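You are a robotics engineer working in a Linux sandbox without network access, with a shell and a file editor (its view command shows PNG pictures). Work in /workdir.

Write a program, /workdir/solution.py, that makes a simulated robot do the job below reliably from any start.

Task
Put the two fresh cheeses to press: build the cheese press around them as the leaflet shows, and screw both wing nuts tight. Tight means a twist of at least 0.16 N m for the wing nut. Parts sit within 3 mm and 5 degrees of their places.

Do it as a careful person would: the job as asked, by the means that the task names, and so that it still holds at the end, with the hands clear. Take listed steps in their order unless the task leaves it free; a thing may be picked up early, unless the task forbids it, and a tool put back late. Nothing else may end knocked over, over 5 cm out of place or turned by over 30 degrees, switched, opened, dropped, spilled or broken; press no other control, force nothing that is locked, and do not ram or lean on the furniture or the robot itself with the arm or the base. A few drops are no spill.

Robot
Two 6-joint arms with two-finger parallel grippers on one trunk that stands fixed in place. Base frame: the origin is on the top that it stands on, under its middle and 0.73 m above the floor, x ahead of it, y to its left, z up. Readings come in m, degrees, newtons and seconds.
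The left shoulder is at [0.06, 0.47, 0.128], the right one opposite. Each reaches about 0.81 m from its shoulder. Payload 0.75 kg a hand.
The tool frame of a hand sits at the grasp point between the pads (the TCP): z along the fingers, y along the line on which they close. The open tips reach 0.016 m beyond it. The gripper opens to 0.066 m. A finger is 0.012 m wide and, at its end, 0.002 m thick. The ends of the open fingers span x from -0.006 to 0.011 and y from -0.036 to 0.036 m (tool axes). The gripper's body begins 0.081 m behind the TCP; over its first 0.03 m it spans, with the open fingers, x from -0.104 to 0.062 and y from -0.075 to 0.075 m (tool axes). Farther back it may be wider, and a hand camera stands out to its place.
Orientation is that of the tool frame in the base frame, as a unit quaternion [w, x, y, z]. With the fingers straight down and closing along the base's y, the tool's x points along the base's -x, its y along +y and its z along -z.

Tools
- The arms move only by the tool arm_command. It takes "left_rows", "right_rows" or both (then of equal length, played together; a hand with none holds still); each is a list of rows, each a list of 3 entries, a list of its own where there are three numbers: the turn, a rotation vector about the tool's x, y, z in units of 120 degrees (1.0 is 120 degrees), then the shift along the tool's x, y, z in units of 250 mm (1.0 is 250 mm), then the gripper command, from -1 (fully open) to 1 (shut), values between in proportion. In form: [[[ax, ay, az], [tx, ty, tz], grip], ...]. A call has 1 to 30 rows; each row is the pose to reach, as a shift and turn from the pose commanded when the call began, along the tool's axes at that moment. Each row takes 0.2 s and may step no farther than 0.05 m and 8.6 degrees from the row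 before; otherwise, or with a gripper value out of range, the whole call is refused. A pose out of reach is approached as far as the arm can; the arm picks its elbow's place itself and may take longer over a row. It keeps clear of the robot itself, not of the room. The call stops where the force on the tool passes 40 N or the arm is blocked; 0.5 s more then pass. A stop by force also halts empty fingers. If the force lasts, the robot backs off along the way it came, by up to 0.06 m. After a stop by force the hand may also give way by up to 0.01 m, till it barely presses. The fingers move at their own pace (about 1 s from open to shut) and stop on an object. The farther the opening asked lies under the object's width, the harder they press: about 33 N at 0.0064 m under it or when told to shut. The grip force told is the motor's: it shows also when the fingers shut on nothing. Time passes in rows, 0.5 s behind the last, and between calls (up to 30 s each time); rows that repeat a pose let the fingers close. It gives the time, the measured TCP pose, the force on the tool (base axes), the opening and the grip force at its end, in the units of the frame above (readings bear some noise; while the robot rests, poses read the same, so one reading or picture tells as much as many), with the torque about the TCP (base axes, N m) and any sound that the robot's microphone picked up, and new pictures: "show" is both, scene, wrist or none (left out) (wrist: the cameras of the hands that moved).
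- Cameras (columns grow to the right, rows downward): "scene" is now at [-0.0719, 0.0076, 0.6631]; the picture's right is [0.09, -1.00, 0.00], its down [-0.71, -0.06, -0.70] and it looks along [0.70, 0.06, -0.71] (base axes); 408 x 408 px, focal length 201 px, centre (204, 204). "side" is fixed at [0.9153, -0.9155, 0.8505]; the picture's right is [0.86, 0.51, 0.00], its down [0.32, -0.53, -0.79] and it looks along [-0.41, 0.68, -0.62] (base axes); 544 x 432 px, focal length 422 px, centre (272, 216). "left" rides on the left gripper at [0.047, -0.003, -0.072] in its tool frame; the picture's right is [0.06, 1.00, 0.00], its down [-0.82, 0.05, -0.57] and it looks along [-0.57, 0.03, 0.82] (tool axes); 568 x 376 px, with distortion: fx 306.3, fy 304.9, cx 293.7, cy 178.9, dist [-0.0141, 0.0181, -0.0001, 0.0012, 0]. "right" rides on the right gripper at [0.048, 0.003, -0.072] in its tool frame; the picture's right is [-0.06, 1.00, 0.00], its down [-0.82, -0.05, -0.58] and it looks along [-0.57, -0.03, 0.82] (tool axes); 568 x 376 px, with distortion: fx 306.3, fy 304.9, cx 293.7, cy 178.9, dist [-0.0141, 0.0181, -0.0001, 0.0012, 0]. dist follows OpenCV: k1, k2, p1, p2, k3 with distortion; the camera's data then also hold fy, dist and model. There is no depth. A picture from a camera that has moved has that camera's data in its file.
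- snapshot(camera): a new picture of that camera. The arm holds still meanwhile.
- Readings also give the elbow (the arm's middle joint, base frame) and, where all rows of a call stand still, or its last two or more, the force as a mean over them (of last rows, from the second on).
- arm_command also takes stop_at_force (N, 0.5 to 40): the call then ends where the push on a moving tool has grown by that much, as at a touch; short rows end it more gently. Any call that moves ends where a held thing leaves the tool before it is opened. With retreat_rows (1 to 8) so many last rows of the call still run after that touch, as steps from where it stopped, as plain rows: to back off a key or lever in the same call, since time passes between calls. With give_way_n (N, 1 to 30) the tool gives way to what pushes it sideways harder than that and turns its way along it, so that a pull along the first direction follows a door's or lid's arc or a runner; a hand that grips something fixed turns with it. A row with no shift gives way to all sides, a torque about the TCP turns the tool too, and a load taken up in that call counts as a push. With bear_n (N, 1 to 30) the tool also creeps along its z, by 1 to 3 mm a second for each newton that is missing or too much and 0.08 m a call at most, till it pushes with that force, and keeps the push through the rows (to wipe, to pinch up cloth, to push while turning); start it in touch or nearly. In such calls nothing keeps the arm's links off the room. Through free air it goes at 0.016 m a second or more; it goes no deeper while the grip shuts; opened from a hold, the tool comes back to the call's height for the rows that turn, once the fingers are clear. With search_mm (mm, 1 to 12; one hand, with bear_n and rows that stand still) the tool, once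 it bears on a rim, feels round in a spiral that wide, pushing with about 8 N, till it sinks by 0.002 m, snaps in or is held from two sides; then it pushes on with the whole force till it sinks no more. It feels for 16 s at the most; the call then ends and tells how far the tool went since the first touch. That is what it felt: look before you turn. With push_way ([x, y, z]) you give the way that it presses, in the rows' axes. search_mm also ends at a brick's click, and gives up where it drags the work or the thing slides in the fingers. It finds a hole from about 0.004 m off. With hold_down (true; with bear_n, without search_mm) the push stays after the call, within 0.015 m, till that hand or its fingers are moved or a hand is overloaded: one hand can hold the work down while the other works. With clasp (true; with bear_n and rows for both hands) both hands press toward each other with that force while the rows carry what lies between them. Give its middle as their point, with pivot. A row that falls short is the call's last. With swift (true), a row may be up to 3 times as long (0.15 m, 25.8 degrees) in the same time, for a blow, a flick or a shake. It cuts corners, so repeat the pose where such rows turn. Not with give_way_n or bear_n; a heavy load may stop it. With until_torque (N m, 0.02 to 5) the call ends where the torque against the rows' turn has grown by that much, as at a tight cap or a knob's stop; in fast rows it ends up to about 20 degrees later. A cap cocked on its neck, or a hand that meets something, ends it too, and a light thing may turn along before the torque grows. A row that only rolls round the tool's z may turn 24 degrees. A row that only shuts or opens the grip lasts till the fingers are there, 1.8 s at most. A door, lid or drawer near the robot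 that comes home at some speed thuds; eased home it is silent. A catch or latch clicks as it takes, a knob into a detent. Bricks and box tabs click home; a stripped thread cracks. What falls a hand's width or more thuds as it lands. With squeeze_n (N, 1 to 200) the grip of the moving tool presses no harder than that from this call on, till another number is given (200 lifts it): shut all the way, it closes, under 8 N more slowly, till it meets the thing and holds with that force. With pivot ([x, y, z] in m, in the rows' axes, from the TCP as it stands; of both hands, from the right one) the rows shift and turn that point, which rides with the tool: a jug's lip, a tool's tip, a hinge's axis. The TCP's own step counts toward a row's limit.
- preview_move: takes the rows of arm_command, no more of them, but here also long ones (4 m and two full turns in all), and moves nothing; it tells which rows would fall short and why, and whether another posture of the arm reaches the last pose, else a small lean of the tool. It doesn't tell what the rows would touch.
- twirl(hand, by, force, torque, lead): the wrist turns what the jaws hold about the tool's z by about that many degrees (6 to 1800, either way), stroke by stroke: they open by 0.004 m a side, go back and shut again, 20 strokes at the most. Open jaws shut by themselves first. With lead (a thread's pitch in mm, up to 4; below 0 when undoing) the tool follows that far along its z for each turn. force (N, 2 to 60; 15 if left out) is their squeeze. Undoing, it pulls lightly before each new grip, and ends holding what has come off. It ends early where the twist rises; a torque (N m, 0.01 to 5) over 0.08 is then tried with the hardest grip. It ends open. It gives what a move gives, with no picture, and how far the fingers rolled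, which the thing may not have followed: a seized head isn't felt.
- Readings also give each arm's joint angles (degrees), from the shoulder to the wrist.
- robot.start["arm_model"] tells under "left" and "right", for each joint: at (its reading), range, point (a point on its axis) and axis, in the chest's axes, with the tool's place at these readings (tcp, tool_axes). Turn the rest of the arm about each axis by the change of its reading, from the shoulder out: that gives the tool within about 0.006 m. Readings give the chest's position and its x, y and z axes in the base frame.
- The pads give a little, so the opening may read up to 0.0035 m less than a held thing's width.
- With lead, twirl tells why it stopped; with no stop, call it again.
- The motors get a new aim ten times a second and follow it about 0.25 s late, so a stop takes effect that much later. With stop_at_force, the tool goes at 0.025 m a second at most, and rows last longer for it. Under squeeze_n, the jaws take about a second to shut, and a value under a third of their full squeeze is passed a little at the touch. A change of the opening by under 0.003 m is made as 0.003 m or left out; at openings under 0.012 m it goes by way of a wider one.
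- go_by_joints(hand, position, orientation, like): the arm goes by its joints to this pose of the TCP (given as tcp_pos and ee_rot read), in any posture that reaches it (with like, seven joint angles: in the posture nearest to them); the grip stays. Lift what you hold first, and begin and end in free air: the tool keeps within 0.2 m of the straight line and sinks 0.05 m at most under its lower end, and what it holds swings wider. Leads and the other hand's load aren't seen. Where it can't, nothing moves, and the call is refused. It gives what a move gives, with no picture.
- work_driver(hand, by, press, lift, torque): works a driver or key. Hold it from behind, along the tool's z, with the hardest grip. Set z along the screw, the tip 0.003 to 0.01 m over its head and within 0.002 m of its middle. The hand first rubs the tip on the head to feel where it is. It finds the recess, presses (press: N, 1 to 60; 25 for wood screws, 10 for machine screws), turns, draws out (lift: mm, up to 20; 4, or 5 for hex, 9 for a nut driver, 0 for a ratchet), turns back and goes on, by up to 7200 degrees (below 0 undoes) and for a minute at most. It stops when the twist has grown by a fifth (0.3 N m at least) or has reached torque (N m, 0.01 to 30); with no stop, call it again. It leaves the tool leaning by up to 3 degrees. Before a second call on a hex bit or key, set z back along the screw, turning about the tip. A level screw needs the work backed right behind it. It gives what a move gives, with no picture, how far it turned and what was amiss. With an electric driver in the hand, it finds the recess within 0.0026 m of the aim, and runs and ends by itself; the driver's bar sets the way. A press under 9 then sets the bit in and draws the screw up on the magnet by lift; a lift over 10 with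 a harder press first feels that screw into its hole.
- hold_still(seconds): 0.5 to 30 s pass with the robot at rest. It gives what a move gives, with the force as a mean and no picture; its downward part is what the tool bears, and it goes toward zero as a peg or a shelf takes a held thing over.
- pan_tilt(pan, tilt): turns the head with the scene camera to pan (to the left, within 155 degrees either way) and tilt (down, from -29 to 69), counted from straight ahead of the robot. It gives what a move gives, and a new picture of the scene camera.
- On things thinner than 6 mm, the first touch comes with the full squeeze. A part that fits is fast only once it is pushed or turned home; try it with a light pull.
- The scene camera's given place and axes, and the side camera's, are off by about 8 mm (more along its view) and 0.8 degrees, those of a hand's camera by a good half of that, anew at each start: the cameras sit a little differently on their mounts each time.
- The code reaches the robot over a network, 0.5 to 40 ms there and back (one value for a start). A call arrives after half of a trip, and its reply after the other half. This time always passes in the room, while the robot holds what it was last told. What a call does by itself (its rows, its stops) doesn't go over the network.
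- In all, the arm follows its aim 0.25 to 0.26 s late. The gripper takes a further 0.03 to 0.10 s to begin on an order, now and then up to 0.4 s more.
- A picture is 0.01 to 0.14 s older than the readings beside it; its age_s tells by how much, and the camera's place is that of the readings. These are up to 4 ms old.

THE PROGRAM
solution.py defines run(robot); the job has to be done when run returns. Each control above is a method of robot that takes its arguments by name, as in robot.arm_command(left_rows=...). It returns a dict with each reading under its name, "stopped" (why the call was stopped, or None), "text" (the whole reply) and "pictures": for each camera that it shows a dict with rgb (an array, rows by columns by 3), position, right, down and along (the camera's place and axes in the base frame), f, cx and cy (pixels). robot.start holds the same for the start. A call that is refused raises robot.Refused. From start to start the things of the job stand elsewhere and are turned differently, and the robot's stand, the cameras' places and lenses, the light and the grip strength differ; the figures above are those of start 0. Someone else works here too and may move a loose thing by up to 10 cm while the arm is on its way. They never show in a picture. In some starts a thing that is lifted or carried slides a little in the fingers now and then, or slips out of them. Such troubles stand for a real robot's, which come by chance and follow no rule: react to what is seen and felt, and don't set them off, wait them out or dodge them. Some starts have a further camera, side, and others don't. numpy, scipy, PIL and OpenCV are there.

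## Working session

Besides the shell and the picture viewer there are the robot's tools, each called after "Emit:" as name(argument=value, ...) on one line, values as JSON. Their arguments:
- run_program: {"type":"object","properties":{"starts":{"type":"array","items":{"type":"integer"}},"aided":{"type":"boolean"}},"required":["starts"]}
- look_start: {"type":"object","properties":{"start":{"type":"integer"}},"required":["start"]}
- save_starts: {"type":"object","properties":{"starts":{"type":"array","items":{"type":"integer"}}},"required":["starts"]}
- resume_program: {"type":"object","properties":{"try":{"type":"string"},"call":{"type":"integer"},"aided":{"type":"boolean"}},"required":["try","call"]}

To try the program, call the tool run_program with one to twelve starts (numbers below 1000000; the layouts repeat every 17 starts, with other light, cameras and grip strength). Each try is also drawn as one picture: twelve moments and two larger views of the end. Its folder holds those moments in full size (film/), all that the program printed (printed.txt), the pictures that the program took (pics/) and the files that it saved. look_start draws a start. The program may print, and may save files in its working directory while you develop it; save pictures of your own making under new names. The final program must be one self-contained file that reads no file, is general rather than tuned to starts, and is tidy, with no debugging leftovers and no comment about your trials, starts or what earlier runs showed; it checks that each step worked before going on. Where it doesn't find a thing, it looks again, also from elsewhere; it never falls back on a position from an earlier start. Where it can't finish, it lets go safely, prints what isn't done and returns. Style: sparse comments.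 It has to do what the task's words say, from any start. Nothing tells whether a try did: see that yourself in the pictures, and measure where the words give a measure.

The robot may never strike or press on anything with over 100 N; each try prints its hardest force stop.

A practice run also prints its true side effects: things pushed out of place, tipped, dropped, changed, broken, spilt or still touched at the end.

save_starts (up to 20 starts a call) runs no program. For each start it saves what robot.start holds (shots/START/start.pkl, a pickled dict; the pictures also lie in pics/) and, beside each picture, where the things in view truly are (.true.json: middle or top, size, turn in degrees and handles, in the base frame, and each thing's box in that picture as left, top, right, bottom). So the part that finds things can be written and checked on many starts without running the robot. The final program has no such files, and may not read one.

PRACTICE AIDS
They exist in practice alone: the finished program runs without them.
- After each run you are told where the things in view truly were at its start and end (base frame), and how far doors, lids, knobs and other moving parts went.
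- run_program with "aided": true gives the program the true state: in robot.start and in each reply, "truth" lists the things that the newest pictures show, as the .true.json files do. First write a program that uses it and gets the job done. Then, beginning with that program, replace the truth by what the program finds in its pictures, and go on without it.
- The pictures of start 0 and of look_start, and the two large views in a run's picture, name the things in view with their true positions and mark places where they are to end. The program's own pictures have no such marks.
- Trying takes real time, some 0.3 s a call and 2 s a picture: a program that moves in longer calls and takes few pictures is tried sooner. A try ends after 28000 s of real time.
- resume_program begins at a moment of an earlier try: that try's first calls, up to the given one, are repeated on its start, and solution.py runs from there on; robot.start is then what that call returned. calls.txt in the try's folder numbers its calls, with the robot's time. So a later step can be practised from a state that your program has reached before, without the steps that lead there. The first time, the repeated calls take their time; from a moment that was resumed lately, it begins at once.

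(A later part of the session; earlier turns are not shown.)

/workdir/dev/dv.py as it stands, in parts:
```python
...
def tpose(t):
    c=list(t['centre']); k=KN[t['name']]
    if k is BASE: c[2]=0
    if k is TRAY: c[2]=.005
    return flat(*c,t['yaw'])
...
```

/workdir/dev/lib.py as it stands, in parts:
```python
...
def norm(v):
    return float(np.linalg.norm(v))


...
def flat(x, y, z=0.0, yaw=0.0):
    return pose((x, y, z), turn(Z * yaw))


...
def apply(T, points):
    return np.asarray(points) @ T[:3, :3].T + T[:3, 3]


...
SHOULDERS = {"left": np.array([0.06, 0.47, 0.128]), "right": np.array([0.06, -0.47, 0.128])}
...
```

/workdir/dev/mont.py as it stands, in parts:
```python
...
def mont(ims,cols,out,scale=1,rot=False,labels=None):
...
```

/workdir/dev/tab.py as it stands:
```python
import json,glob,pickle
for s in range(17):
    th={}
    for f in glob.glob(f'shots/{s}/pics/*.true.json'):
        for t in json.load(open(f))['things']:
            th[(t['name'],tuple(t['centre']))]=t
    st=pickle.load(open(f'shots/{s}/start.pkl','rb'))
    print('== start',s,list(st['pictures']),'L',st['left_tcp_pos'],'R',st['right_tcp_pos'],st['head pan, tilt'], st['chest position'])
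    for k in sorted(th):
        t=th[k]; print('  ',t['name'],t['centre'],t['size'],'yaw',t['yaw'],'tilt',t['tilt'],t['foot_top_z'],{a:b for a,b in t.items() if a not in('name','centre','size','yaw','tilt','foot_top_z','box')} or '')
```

```bash
cd /workdir; cat dev/build.sh dev/rec.py dev/dv.py dev/mont.py; cat dev/t14.py; cat solution.py; python dev/tab.py | head -80
```

```text
cd /workdir/dev; cat src/*.py > lib.py
import pickle,numpy as np
np.set_printoptions(suppress=True,linewidth=200,precision=2)
class Rec:
    """logging wrapper round the robot"""
    def __init__(s,robot):
        s.robot=robot; s.start=robot.start; s.Refused=robot.Refused; s.log=[dict(kind='start',kw={},r=robot.start)]; s.tag=''
    def __getattr__(s,name):
        def call(**kw):
            r=getattr(s.robot,name)(**kw); s.log.append(dict(kind=name,kw=kw,r=r,tag=s.tag))
            extra=[l for l in r['text'].split('\n') if not l.startswith(('time','left_','right_','chest','head pan')) and 'joints allow' not in l and l!='taken']
            if extra or r['stopped']: print('   !',len(s.log)-1,r['stopped'],extra)
            return r
        return call
    def save(s,**k): pickle.dump(dict(log=s.log,**k),open('log.pkl','wb'))
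from lib import *
import pickle,json,glob,rec,time
from mont import mont
KN={'cheese press base':BASE,'whey pan':PAN,'press bar':BAR,'cheese hoop':HOOP,'fresh cheese':CHEESE,'cheese follower':FOLLOWER,'press spring':SPRING,'spring collar':COLLAR,'wing nut':NUT,'cheese hoop board':TRAY,'press bar board':TRAY}
def tpose(t):
    c=list(t['centre']); k=KN[t['name']]
    if k is BASE: c[2]=0
    if k is TRAY: c[2]=.005
    return flat(*c,t['yaw'])
def truths(log):
    th={}
    for l in log:
        for t in l['r'].get('truth') or []:
            if t['name'] in KN: th[(t['name'],round(t['centre'][0],2),round(t['centre'][1],2))]=t
    return list(th.values())
def draw(view,items,S=2,scenery=None):
    im=cv2.resize(view.rgb,None,fx=S,fy=S,interpolation=cv2.INTER_CUBIC)
    for i,(k,T) in enumerate(items):
        t=Trace(view,k,T,[o for j,o in enumerate(items) if j!=i] if scenery is None else scenery)
        for p,r in zip(t.pixels,t.rim): cv2.circle(im,tuple(np.round((p+.5)*S-.5).astype(int)),0 if S<2 else 1,(255,0,255) if r else (0,0,255),-1)
    return im
import cv2,sys,numpy as np
def mont(ims,cols,out,scale=1,rot=False,labels=None):
    L=[]
    for i,f in enumerate(ims):
        im=cv2.imread(f) if isinstance(f,str) else np.ascontiguousarray(f[...,::-1])
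        if rot: im=cv2.rotate(im,cv2.ROTATE_180)
        if scale!=1: im=cv2.resize(im,None,fx=scale,fy=scale,interpolation=cv2.INTER_CUBIC if scale>1 else cv2.INTER_AREA)
        lab=labels[i] if labels else (f.split('/')[-1][:-4] if isinstance(f,str) else str(i))
        cv2.putText(im,str(lab),(3,14),0,.5,(0,255,255),1); L.append(im)
    H=max(i.shape[0] for i in L);W=max(i.shape[1] for i in L)
    L=[np.pad(i,((0,H-i.shape[0]),(0,W-i.shape[1]),(0,0))) for i in L]
    while len(L)%cols: L.append(np.zeros_like(L[0]))
    cv2.imwrite(out,np.vstack([np.hstack(L[i:i+cols]) for i in range(0,len(L),cols)]))
if __name__=='__main__':
    mont(sys.argv[4:],int(sys.argv[1]),'/workdir/dev/m.png',float(sys.argv[2]),sys.argv[3]=='r')
from dv import *
for s in (7,8,11):
    log=pickle.load(open(f'../runs/007_start{s}/log.pkl','rb')); B=Belief()
    arms={h:Arm(h,log[0]['r']) for h in SHOULDERS}
    for a in arms.values(): B.reset(a,np.diag(ARM_DOUBT**2))
    TT=[t for t in truths(log) if t['tilt']==0]; things=[Thing(KN[t['name']],tpose(t)) for t in TT]
    for t in things: B.reset(t,doubt(3,.2,.1,2))
    t0=time.time(); n=0; M={}
    for l in log[1:]:
        for h,a in arms.items():
            if h in l['r']['pictures']:
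                a.read(l['r']); v=View(l['r']['pictures'][h],a); n+=1; out=[]
                for t in sorted(things,key=lambda t:-t.kind.radius):
                    if v.sees(apply(t.pose(),t.kind.corners[::5])).mean()<.15: continue
                    f=B.observe(v,t,[(o.kind,o.pose()) for o in things if o is not t],.35); out.append(f'{t.kind.name[:4]}{f.merit:.2f}{"" if f.taken else "!"}'); M.setdefault(t.kind.name,[]).append(f.merit)
                if n%36 in(1,2,3,5,8,20): print(h,n,' '.join(out),'\n      ',a.errors)
    print('time/pic',(time.time()-t0)/n,{k:np.percentile(m,[10,50,90]).round(2).tolist() for k,m in M.items()})
    for a in arms.values(): print(a.errors,'\n',np.sqrt(B.cov.diagonal()[B.slots[a]]))
    print(np.array([step_to(tpose(t),th.pose())[[0,1,2,5]] for t,th in zip(TT,things)]).T)
    pickle.dump({h:a.errors for h,a in arms.items()},open(f'err{s}.pkl','wb'))
import sys; sys.path.insert(0,'/workdir/dev')
import lib
from lib import *
from rec import Rec
def run(robot):
    R=Rec(robot); arms=[Arm(s,R.start) for s in('left','right')]; D=[]
    lib.HOLD=1 if R.start['right_tcp_pos'][1]>-.5 else 2
    rng=np.random.default_rng(1)
    for a in arms:
        q=np.array([0,-10,95,0,95,0.]); T=shifted(links(q)[2],a.shoulder); a.aim=q
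        r=R.go_by_joints(hand=a.side,position=T[:3,3].tolist(),orientation=np.roll(Rotation.from_matrix(T[:3,:3]).as_quat(),1).tolist(),like=np.insert(q*JOINT_SIGNS[a.side],2,0).tolist())
        for b in arms: b.read(r)
    def go(Ts,speed,tag):
        qs=[a.solve(T) for a,T in zip(arms,Ts)]
        d=max(max(np.abs(step_to(a.tool(),T)*[1,1,1,4,4,4]).max(),np.abs(q-a.q).max()*4) for a,T,q in zip(arms,Ts,qs))
        n=min(int(d*1.5/speed)+1,26); t=np.arange(1,n+1)/n; t=t*t*(3-2*t)
        before=[a.q for a in arms]
        r=R.arm_command(**{a.side+'_rows':a.rows(a.aims([a.q+(q-a.q)*k for k in t],1)) for a,q in zip(arms,qs)})
        for a,q,b,T in zip(arms,qs,before,Ts):
            a.read(r); D.append(dict(side=a.side,tag=tag,goal=q,before=b,q=a.q,aim=a.aim,way=a.way.copy(),lag=a.lag.copy(),err=step_to(T,a.tool()),t=r['time'],F=r[a.side+'_force']))
            a.learn_lag(b,q)
    def mirror(T,a):
        M=np.diag([1,-1,1,1.]); return T if a.side=='right' else M@T@M
    for k in range(20):
        while True:
            az=rng.uniform(-5,25); rad=rng.uniform(.36,.62); lean=rng.choice([0,0,20,40]); 
            T=pose(SHOULDERS['right']*[1,1,0]+turn(Z*az)@[rad,0,rng.uniform(.13,.2)],turn(Z*az)@turn(Y*(180-lean))@turn(Z*rng.uniform(-90,90)*(1 if lean==0 else .2)))
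            if all(arms[1].solve(shifted(T,Z*dz)) is not None for dz in(-.03,.02)): break
        go([mirror(T,a) for a in arms],25,'big')
        for i in range(3): go([mirror(T,a) for a in arms],5,f'fix{i}')
        T=shifted(T,-Z*.012); go([mirror(T,a) for a in arms],5,'down')
        T=shifted(T,-Z*.004); go([mirror(T,a) for a in arms],5,'down2')
        if k%5==4:
            r=R.hold_still(seconds=5)
            for a in arms: T0=a.tool(); a.read(r); print('creep',step_to(T0,a.tool()))
    R.save(D=D); D=D[36:]
    for tag in dict.fromkeys(d['tag'] for d in D):
        E=np.array([d['err'] for d in D if d['tag']==tag]); Q=np.array([d['q']-d['goal'] for d in D if d['tag']==tag]); print(tag,np.sqrt((E**2).mean(0)),np.abs(E[:,:3]).max(0),np.sqrt((Q**2).mean(0)))
    for a in arms: print(a.lag.T)
== start 0 ['scene', 'right', 'left', 'side'] L [0.3257, 0.1363, 0.2167] R [0.3409, -0.702, 0.2615] [5.0, 45.3] [0.0001, 0.0001, 0.1279]
   cheese follower [0.385, 0.393, 0.028] [0.052, 0.052, 0.036] yaw -63.0 tilt 0 [0.01, 0.046] 
   cheese follower [0.453, 0.292, 0.028] [0.052, 0.052, 0.036] yaw 30.0 tilt 0 [0.01, 0.046] 
   cheese hoop [0.674, 0.23, 0.03] [0.06, 0.06, 0.048] yaw 153.0 tilt 12 [0.0, 0.06] 
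   cheese hoop [0.69, 0.403, 0.03] [0.06, 0.06, 0.048] yaw 1.0 tilt 12 [0.0, 0.06] 
   cheese press base [0.473, 0.076, 0.08] [0.25, 0.12, 0.161] yaw 9.0 tilt 0 [0.0, 0.161] 
   fresh cheese [0.495, 0.443, 0.025] [0.051, 0.051, 0.03] yaw -135.0 tilt 0 [0.01, 0.04] 
   fresh cheese [0.555, 0.247, 0.025] [0.051, 0.051, 0.03] yaw -55.0 tilt 0 [0.01, 0.04] 
   leaflet [0.18, 0.088, 0.133] [0.42, 0.193, 0.265] yaw 91.0 tilt 0 [0.0, 0.265] 
   press bar [0.438, -0.101, 0.016] [0.24, 0.03, 0.018] yaw 163.0 tilt 9 [0.0, 0.032] 
   press spring [0.599, -0.348, 0.025] [0.02, 0.02, 0.03] yaw -118.0 tilt 0 [0.01, 0.04] 
   press spring [0.646, -0.379, 0.015] [0.02, 0.02, 0.03] yaw -113.0 tilt 0 [0.0, 0.03] 
   spring collar [0.506, -0.368, 0.012] [0.024, 0.024, 0.01] yaw 7.0 tilt 41 [-0.002, 0.025] 
   spring collar [0.588, -0.284, 0.015] [0.024, 0.024, 0.01] yaw 89.0 tilt 0 [0.01, 0.02] 
   whey pan [0.465, -0.286, 0.019] [0.17, 0.09, 0.018] yaw 179.0 tilt 0 [0.01, 0.028] 
   wing nut [0.506, -0.205, 0.018] [0.041, 0.016, 0.021] yaw -13.0 tilt 90 [0.01, 0.026] 
   wing nut [0.634, -0.264, 0.018] [0.041, 0.016, 0.021] yaw -90.0 tilt 90 [0.01, 0.026] 
== start 1 ['scene', 'right', 'left', 'side'] L [0.3247, 0.1392, 0.2566] R [0.3363, -0.1043, 0.2542] [4.0, 44.9] [-0.0001, 0.0001, 0.1279]
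   cheese follower [0.41, 0.353, 0.028] [0.052, 0.052, 0.036] yaw -148.0 tilt 0 [0.01, 0.046] 
   cheese follower [0.44, 0.444, 0.028] [0.052, 0.052, 0.036] yaw -56.0 tilt 0 [0.01, 0.046] 
   cheese hoop [0.619, 0.286, 0.034] [0.06, 0.06, 0.048] yaw 82.0 tilt 0 [0.01, 0.058] 
   cheese hoop [0.633, 0.385, 0.034] [0.06, 0.06, 0.048] yaw 82.0 tilt 0 [0.01, 0.058] 
   cheese press base [0.459, 0.063, 0.08] [0.25, 0.12, 0.161] yaw -169.0 tilt 0 [0.0, 0.161] 
   fresh cheese [0.524, 0.218, 0.022] [0.051, 0.051, 0.03] yaw -153.0 tilt 21 [-0.005, 0.048] 
   fresh cheese [0.536, 0.4, 0.025] [0.051, 0.051, 0.03] yaw 82.0 tilt 0 [0.01, 0.04] 
   leaflet [0.189, 0.146, 0.133] [0.42, 0.193, 0.265] yaw 85.0 tilt 0 [0.0, 0.265] 
   press bar [0.47, -0.118, 0.015] [0.24, 0.03, 0.018] yaw -1.0 tilt 24 [0.0, 0.03] 
   press spring [0.487, -0.272, 0.025] [0.02, 0.02, 0.03] yaw -177.0 tilt 0 [0.01, 0.04] 
   press spring [0.612, -0.329, 0.025] [0.02, 0.02, 0.03] yaw -91.0 tilt 0 [0.01, 0.04] 
   spring collar [0.537, -0.378, 0.011] [0.024, 0.024, 0.01] yaw 122.0 tilt 32 [-0.002, 0.023] 
   spring collar [0.629, -0.183, 0.015] [0.024, 0.024, 0.01] yaw -177.0 tilt 0 [0.01, 0.02] 
   whey pan [0.399, -0.274, 0.019] [0.17, 0.09, 0.018] yaw -89.0 tilt 0 [0.01, 0.028] 
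   wing nut [0.529, -0.211, 0.018] [0.041, 0.016, 0.021] yaw -128.0 tilt 90 [0.01, 0.026] 
   wing nut [0.541, -0.279, 0.018] [0.041, 0.016, 0.021] yaw -178.0 tilt 90 [0.01, 0.026] 
== start 2 ['scene', 'right', 'left', 'side'] L [0.3353, 0.1086, 0.2158] R [0.3364, -0.248, 0.2691] [-7.8, 44.2] [0.0001, 0.0, 0.128]
   cheese follower [0.404, 0.264, 0.028] [0.052, 0.052, 0.036] yaw 169.0 tilt 0 [0.01, 0.046] 
   cheese follower [0.426, 0.368, 0.028] [0.052, 0.052, 0.036] yaw 107.0 tilt 0 [0.01, 0.046] 
   cheese hoop [0.602, 0.257, 0.034] [0.06, 0.06, 0.048] yaw -129.0 tilt 0 [0.01, 0.058] 
   cheese hoop [0.636, 0.146, 0.03] [0.06, 0.06, 0.048] yaw -47.0 tilt 12 [0.0, 0.06] 
   cheese press base [0.438, -0.075, 0.08] [0.25, 0.12, 0.161] yaw 152.0 tilt 0 [0.0, 0.161] 
   fresh cheese [0.458, 0.164, 0.025] [0.051, 0.051, 0.03] yaw -54.0 tilt 0 [0.01, 0.04] 
   fresh cheese [0.483, 0.289, 0.025] [0.051, 0.051, 0.03] yaw 161.0 tilt 0 [0.01, 0.04] 
   leaflet [0.169, -0.1, 0.133] [0.42, 0.193, 0.265] yaw 92.0 tilt 0 [0.0, 0.265] 
   press bar [0.468, -0.271, 0.019] [0.24, 0.03, 0.018] yaw -173.0 tilt 0 [0.01, 0.028] 
   press spring [0.522, -0.431, 0.025] [0.02, 0.02, 0.03] yaw 95.0 tilt 0 [0.01, 0.04] 
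   press spring [0.591, -0.482, 0.01] [0.02, 0.02, 0.03] yaw -175.0 tilt 90 [-0.004, 0.023] 
   spring collar [0.517, -0.382, 0.015] [0.024, 0.024, 0.01] yaw 95.0 tilt 0 [0.01, 0.02] 
   spring collar [0.569, -0.377, 0.015] [0.024, 0.024, 0.01] yaw 95.0 tilt 0 [0.01, 0.02] 
   whey pan [0.381, -0.461, 0.019] [0.17, 0.09, 0.018] yaw 37.0 tilt 0 [0.01, 0.028] 
   wing nut [0.377, -0.333, 0.018] [0.041, 0.016, 0.021] yaw -47.0 tilt 90 [0.01, 0.026] 
   wing nut [0.565, -0.325, 0.021] [0.041, 0.016, 0.021] yaw 95.0 tilt 0 [0.01, 0.031] 
== start 3 ['scene', 'right', 'left', 'side'] L [0.3345, 0.1105, 0.2153] R [0.3243, -0.7188, 0.2055] [3.4, 55.5] [-0.0001, -0.0001, 0.1279]
   cheese follower [0.401, 0.368, 0.028] [0.052, 0.052, 0.036] yaw -175.0 tilt 0 [0.01, 0.046] 
   cheese follower [0.448, 0.249, 0.028] [0.052, 0.052, 0.036] yaw -34.0 tilt 0 [0.01, 0.046] 
   cheese hoop [0.359, 0.461, 0.029] [0.06, 0.06, 0.048] yaw -168.0 tilt 11 [-0.002, 0.061] 
   cheese hoop [0.623, 0.3, 0.034] [0.06, 0.06, 0.048] yaw 90.0 tilt 0 [0.01, 0.058] 
   cheese press base [0.469, 0.004, 0.08] [0.25, 0.12, 0.161] yaw 172.0 tilt 0 [0.0, 0.161] 
   fresh cheese [0.598, 0.177, 0.015] [0.051, 0.051, 0.03] yaw -7.0 tilt 0 [0.0, 0.03] 
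   fresh cheese [0.617, 0.411, 0.025] [0.051, 0.051, 0.03] yaw 16.0 tilt 0 [0.01, 0.04] 
   leaflet [0.201, 0.048, 0.133] [0.42, 0.193, 0.265] yaw 93.0 tilt 0 [0.0, 0.265] 
   press bar [0.562, -0.151, 0.019] [0.24, 0.03, 0.018] yaw -2.0 tilt 0 [0.01, 0.028] 
   press spring [0.518, -0.383, 0.015] [0.02, 0.02, 0.03] yaw 43.0 tilt 0 [0.0, 0.03] 
   press spring [0.567, -0.318, 0.025] [0.02, 0.02, 0.03] yaw -125.0 tilt 0 [0.01, 0.04] 
   spring collar [0.591, -0.361, 0.015] [0.024, 0.024, 0.01] yaw -179.0 tilt 0 [0.01, 0.02] 
   spring collar [0.634, -0.353, 0.015] [0.024, 0.024, 0.01] yaw 89.0 tilt 0 [0.01, 0.02] 
   whey pan [0.387, -0.334, 0.019] [0.17, 0.09, 0.018] yaw 144.0 tilt 0 [0.01, 0.028] 
   wing nut [0.516, -0.219, 0.018] [0.041, 0.016, 0.021] yaw 2.0 tilt 90 [0.01, 0.026] 
   wing nut [0.648, -0.237, 0.021] [0.041, 0.016, 0.021] yaw 91.0 tilt 0 [0.01, 0.031] 
== start 4 ['scene', 'right', 'left', 'side'] L [0.3331, 0.1172, 0.2162] R [0.29, -0.7506, 0.2075] [-5.2, 52.3] [-0.0001, -0.0, 0.1278]
   cheese follower [0.427, 0.2, 0.028] [0.052, 0.052, 0.036] yaw 90.0 tilt 0 [0.01, 0.046] 
   cheese follower [0.474, 0.276, 0.028] [0.052, 0.052, 0.036] yaw 154.0 tilt 0 [0.01, 0.046] 
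   cheese hoop [0.641, 0.12, 0.032] [0.06, 0.06, 0.048] yaw -159.0 tilt 18 [-0.003, 0.067] 
   cheese hoop [0.681, 0.357, 0.03] [0.06, 0.06, 0.048] yaw 114.0 tilt 13 [0.0, 0.061] 
   cheese press base [0.431, -0.056, 0.08] [0.25, 0.12, 0.161] yaw 114.0 tilt 0 [0.0, 0.161] 
   fresh cheese [0.533, 0.365, 0.025] [0.051, 0.051, 0.03] yaw -134.0 tilt 0 [0.01, 0.04] 
   fresh cheese [0.548, 0.187, 0.025] [0.051, 0.051, 0.03] yaw -144.0 tilt 0 [0.01, 0.04] 
   leaflet [0.183, 0.002, 0.133] [0.42, 0.193, 0.265] yaw 97.0 tilt 0 [0.0, 0.265] 
   press bar [0.49, -0.277, 0.019] [0.24, 0.03, 0.018] yaw -173.0 tilt 0 [0.01, 0.028] 
   press spring [0.53, -0.496, 0.009] [0.02, 0.02, 0.03] yaw 10.0 tilt 90 [-0.004, 0.023] 
   press spring [0.63, -0.431, 0.025] [0.02, 0.02, 0.03] yaw 97.0 tilt 0 [0.01, 0.04] Traceback (most recent call last):
  File "/workdir/dev/tab.py", line 10, in <module>
    t=th[k]; print('  ',t['name'],t['centre'],t['size'],'yaw',t['yaw'],'tilt',t['tilt'],t['foot_top_z'],{a:b for a,b in t.items() if a not in('name','centre','size','yaw','tilt','foot_top_z','box')} or '')
             ~~~~~^^^^^^^^^^^^^^^^^^^^^^^^^^^^^^^^^^^^^^^^^^^^^^^^^^^^^^^^^^^^^^^^^^^^^^^^^^^^^^^^^^^^^^^^^^^^^^^^^^^^^^^^^^^^^^^^^^^^^^^^^^^^^^^^^^^^^^^^^^^^^^^^^^^^^^^^^^^^^^^^^^^^^^^^^^^^^^^^^^^^^^^^^^^
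BrokenPipeError: [Errno 32] Broken pipe
```

View /workdir/start0/pics/000_side.png

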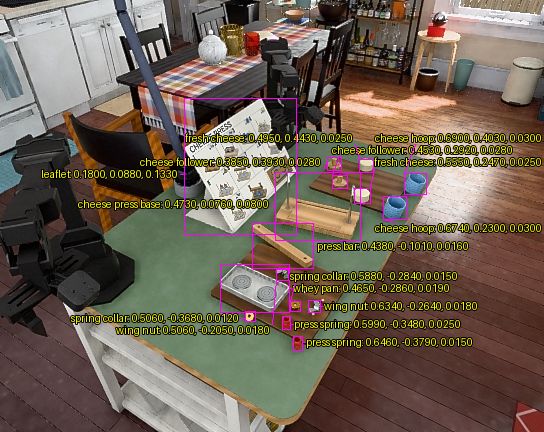

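View /workdir/start0/pics/000_scene.png

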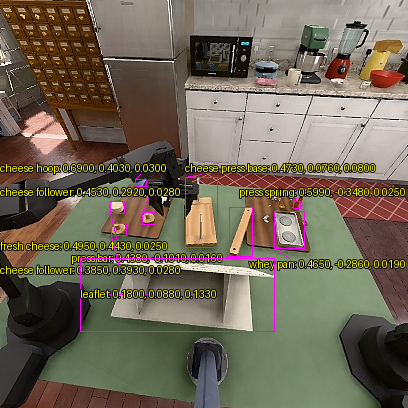

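```bash
cd /workdir; cat dev/tab.py; cat > dev/t15.py <<'E'
from dv import *
import glob
for s in range(17):
    th={}
    for f in glob.glob(f'../shots/{s}/pics/*.true.json'):
        d=json.load(open(f)); d=d if isinstance(d,list) else d.get('things',d)
        for t in d: th[(t['name'],round(t['centre'][0],2),round(t['centre'][1],2))]=t
    b=[t for t in th.values() if t['name']=='cheese press base'][0]; T=tpose(b)
    out=[]
    for x in(-.102,.102):
        p=apply(T,[x,0,0]); out.append('rod(%.3f,%.3f) L%.3f R%.3f'%(p[0],p[1],norm((p-SHOULDERS['left'])[:2]),norm((p-SHOULDERS['right'])[:2])))
    print(s,b['centre'][:2],b['yaw'],*out,'| discs',[(round(norm((apply(T,[x,0,0])-SHOULDERS['left'])[:2]),3),round(norm((apply(T,[x,0,0])-SHOULDERS['right'])[:2]),3)) for x in(-.04,.04)])
E
cd dev; python t15.py
```

```text
import json,glob,pickle
for s in range(17):
    th={}
    for f in glob.glob(f'shots/{s}/pics/*.true.json'):
        for t in json.load(open(f))['things']:
            th[(t['name'],tuple(t['centre']))]=t
    st=pickle.load(open(f'shots/{s}/start.pkl','rb'))
    print('== start',s,list(st['pictures']),'L',st['left_tcp_pos'],'R',st['right_tcp_pos'],st['head pan, tilt'], st['chest position'])
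    for k in sorted(th):
        t=th[k]; print('  ',t['name'],t['centre'],t['size'],'yaw',t['yaw'],'tilt',t['tilt'],t['foot_top_z'],{a:b for a,b in t.items() if a not in('name','centre','size','yaw','tilt','foot_top_z','box')} or '')
0 [0.473, 0.076] 9.0 rod(0.372,0.060) L0.515 R0.615 rod(0.574,0.092) L0.638 R0.761 | discs [(0.547, 0.656), (0.596, 0.714)]
1 [0.459, 0.063] -169.0 rod(0.559,0.082) L0.632 R0.745 rod(0.359,0.044) L0.521 R0.594 | discs [(0.593, 0.696), (0.549, 0.637)]
2 [0.438, -0.075] 152.0 rod(0.528,-0.123) L0.755 R0.583 rod(0.348,-0.027) L0.574 R0.528 | discs [(0.699, 0.559), (0.628, 0.537)]
3 [0.469, 0.004] 172.0 rod(0.570,-0.010) L0.700 R0.687 rod(0.368,0.018) L0.547 R0.577 | discs [(0.651, 0.649), (0.59, 0.605)]
4 [0.431, -0.056] 114.0 rod(0.472,-0.149) L0.744 R0.523 rod(0.390,0.037) L0.544 R0.605 | discs [(0.683, 0.541), (0.604, 0.573)]
5 [0.476, -0.056] -26.0 rod(0.384,-0.011) L0.580 R0.562 rod(0.568,-0.101) L0.764 R0.628 | discs [(0.635, 0.575), (0.707, 0.601)]
6 [0.451, 0.059] 99.0 rod(0.467,-0.042) L0.654 R0.591 rod(0.435,0.160) L0.487 R0.733 | discs [(0.601, 0.63), (0.535, 0.686)]
7 [0.429, 0.048] 91.0 rod(0.431,-0.054) L0.642 R0.557 rod(0.427,0.150) L0.487 R0.721 | discs [(0.592, 0.604), (0.531, 0.669)]
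8 [0.453, 0.059] 118.0 rod(0.501,-0.031) L0.667 R0.622 rod(0.405,0.149) L0.471 R0.709 | discs [(0.607, 0.643), (0.53, 0.677)]
9 [0.467, 0.076] 79.0 rod(0.448,-0.024) L0.628 R0.591 rod(0.486,0.176) L0.518 R0.774 | discs [(0.589, 0.645), (0.546, 0.717)]
10 [0.49, -0.049] -24.0 rod(0.397,-0.008) L0.584 R0.572 rod(0.583,-0.090) L0.767 R0.646 | discs [(0.638, 0.588), (0.71, 0.618)]
11 [0.494, -0.031] 174.0 rod(0.595,-0.042) L0.741 R0.686 rod(0.393,-0.020) L0.592 R0.559 | discs [(0.693, 0.643), (0.634, 0.593)]
12 [0.434, 0.032] -149.0 rod(0.521,0.085) L0.601 R0.721 rod(0.347,-0.021) L0.568 R0.533 | discs [(0.584, 0.663), (0.571, 0.589)]
13 [0.459, -0.055] 92.0 rod(0.463,-0.157) L0.745 R0.510 rod(0.455,0.047) L0.579 R0.651 | discs [(0.692, 0.549), (0.627, 0.604)]
14 [0.492, 0.06] 27.0 rod(0.401,0.014) L0.570 R0.592 rod(0.583,0.106) L0.637 R0.778 | discs [(0.583, 0.647), (0.61, 0.721)]
15 [0.459, -0.056] 111.0 rod(0.496,-0.151) L0.759 R0.540 rod(0.422,0.039) L0.563 R0.625 | discs [(0.699, 0.559), (0.622, 0.593)]
16 [0.484, 0.079] 5.0 rod(0.382,0.070) L0.514 R0.629 rod(0.586,0.088) L0.650 R0.766 | discs [(0.551, 0.667), (0.604, 0.721)]
```

```bash
cd /workdir; cat > dev/t16.py <<'E'
from dv import *
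import glob
import matplotlib
E
python -c "import matplotlib" 2>&1; cat > dev/t16.py <<'E'
from dv import *
import glob
ims=[]
for s in range(17):
    th={}
    for f in glob.glob(f'../shots/{s}/pics/*.true.json'):
        for t in json.load(open(f))['things']: th[(t['name'],tuple(t['centre']))]=t
    im=np.full((250,520,3),255,np.uint8)
    P=lambda p:(int(260-p[1]*440),int(250-(p[0]-.22)*440))
    for sh in SHOULDERS.values(): cv2.circle(im,P(sh),int(.55*440),(200,200,200),1)
    col={'cheese press base':(200,140,0),'whey pan':(100,100,100),'press bar':(160,90,0),'cheese hoop':(0,80,255),'fresh cheese':(220,200,0),'cheese follower':(200,140,0),'press spring':(255,0,0),'spring collar':(150,150,0),'wing nut':(255,0,255)}
    for t in th.values():
        c=t['centre']; a,b=t['size'][:2]; T=flat(c[0],c[1],0,t['yaw']); k=col.get(t['name'],(0,0,0))
        if a==b: cv2.circle(im,P(c),int(a*220),k,-1 if t['tilt'] else 1)
        else:
            pts=np.array([P(apply(T,[x*a/2,y*b/2,0])) for x,y in((1,1),(1,-1),(-1,-1),(-1,1))])
            (cv2.fillPoly(im,[pts],k) if t['tilt'] else cv2.polylines(im,[pts],True,k,1))
    cv2.putText(im,str(s),(5,40),0,.7,(0,0,0),2); cv2.rectangle(im,(0,0),(519,249),(0,0,0),1)
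    ims.append(im)
mont(ims,3,'m.png',labels=['']*17)
E
cd dev; python t16.py
```

```text
Traceback (most recent call last):
  File "<string>", line 1, in <module>
    import matplotlib
ModuleNotFoundError: No module named 'matplotlib'
```

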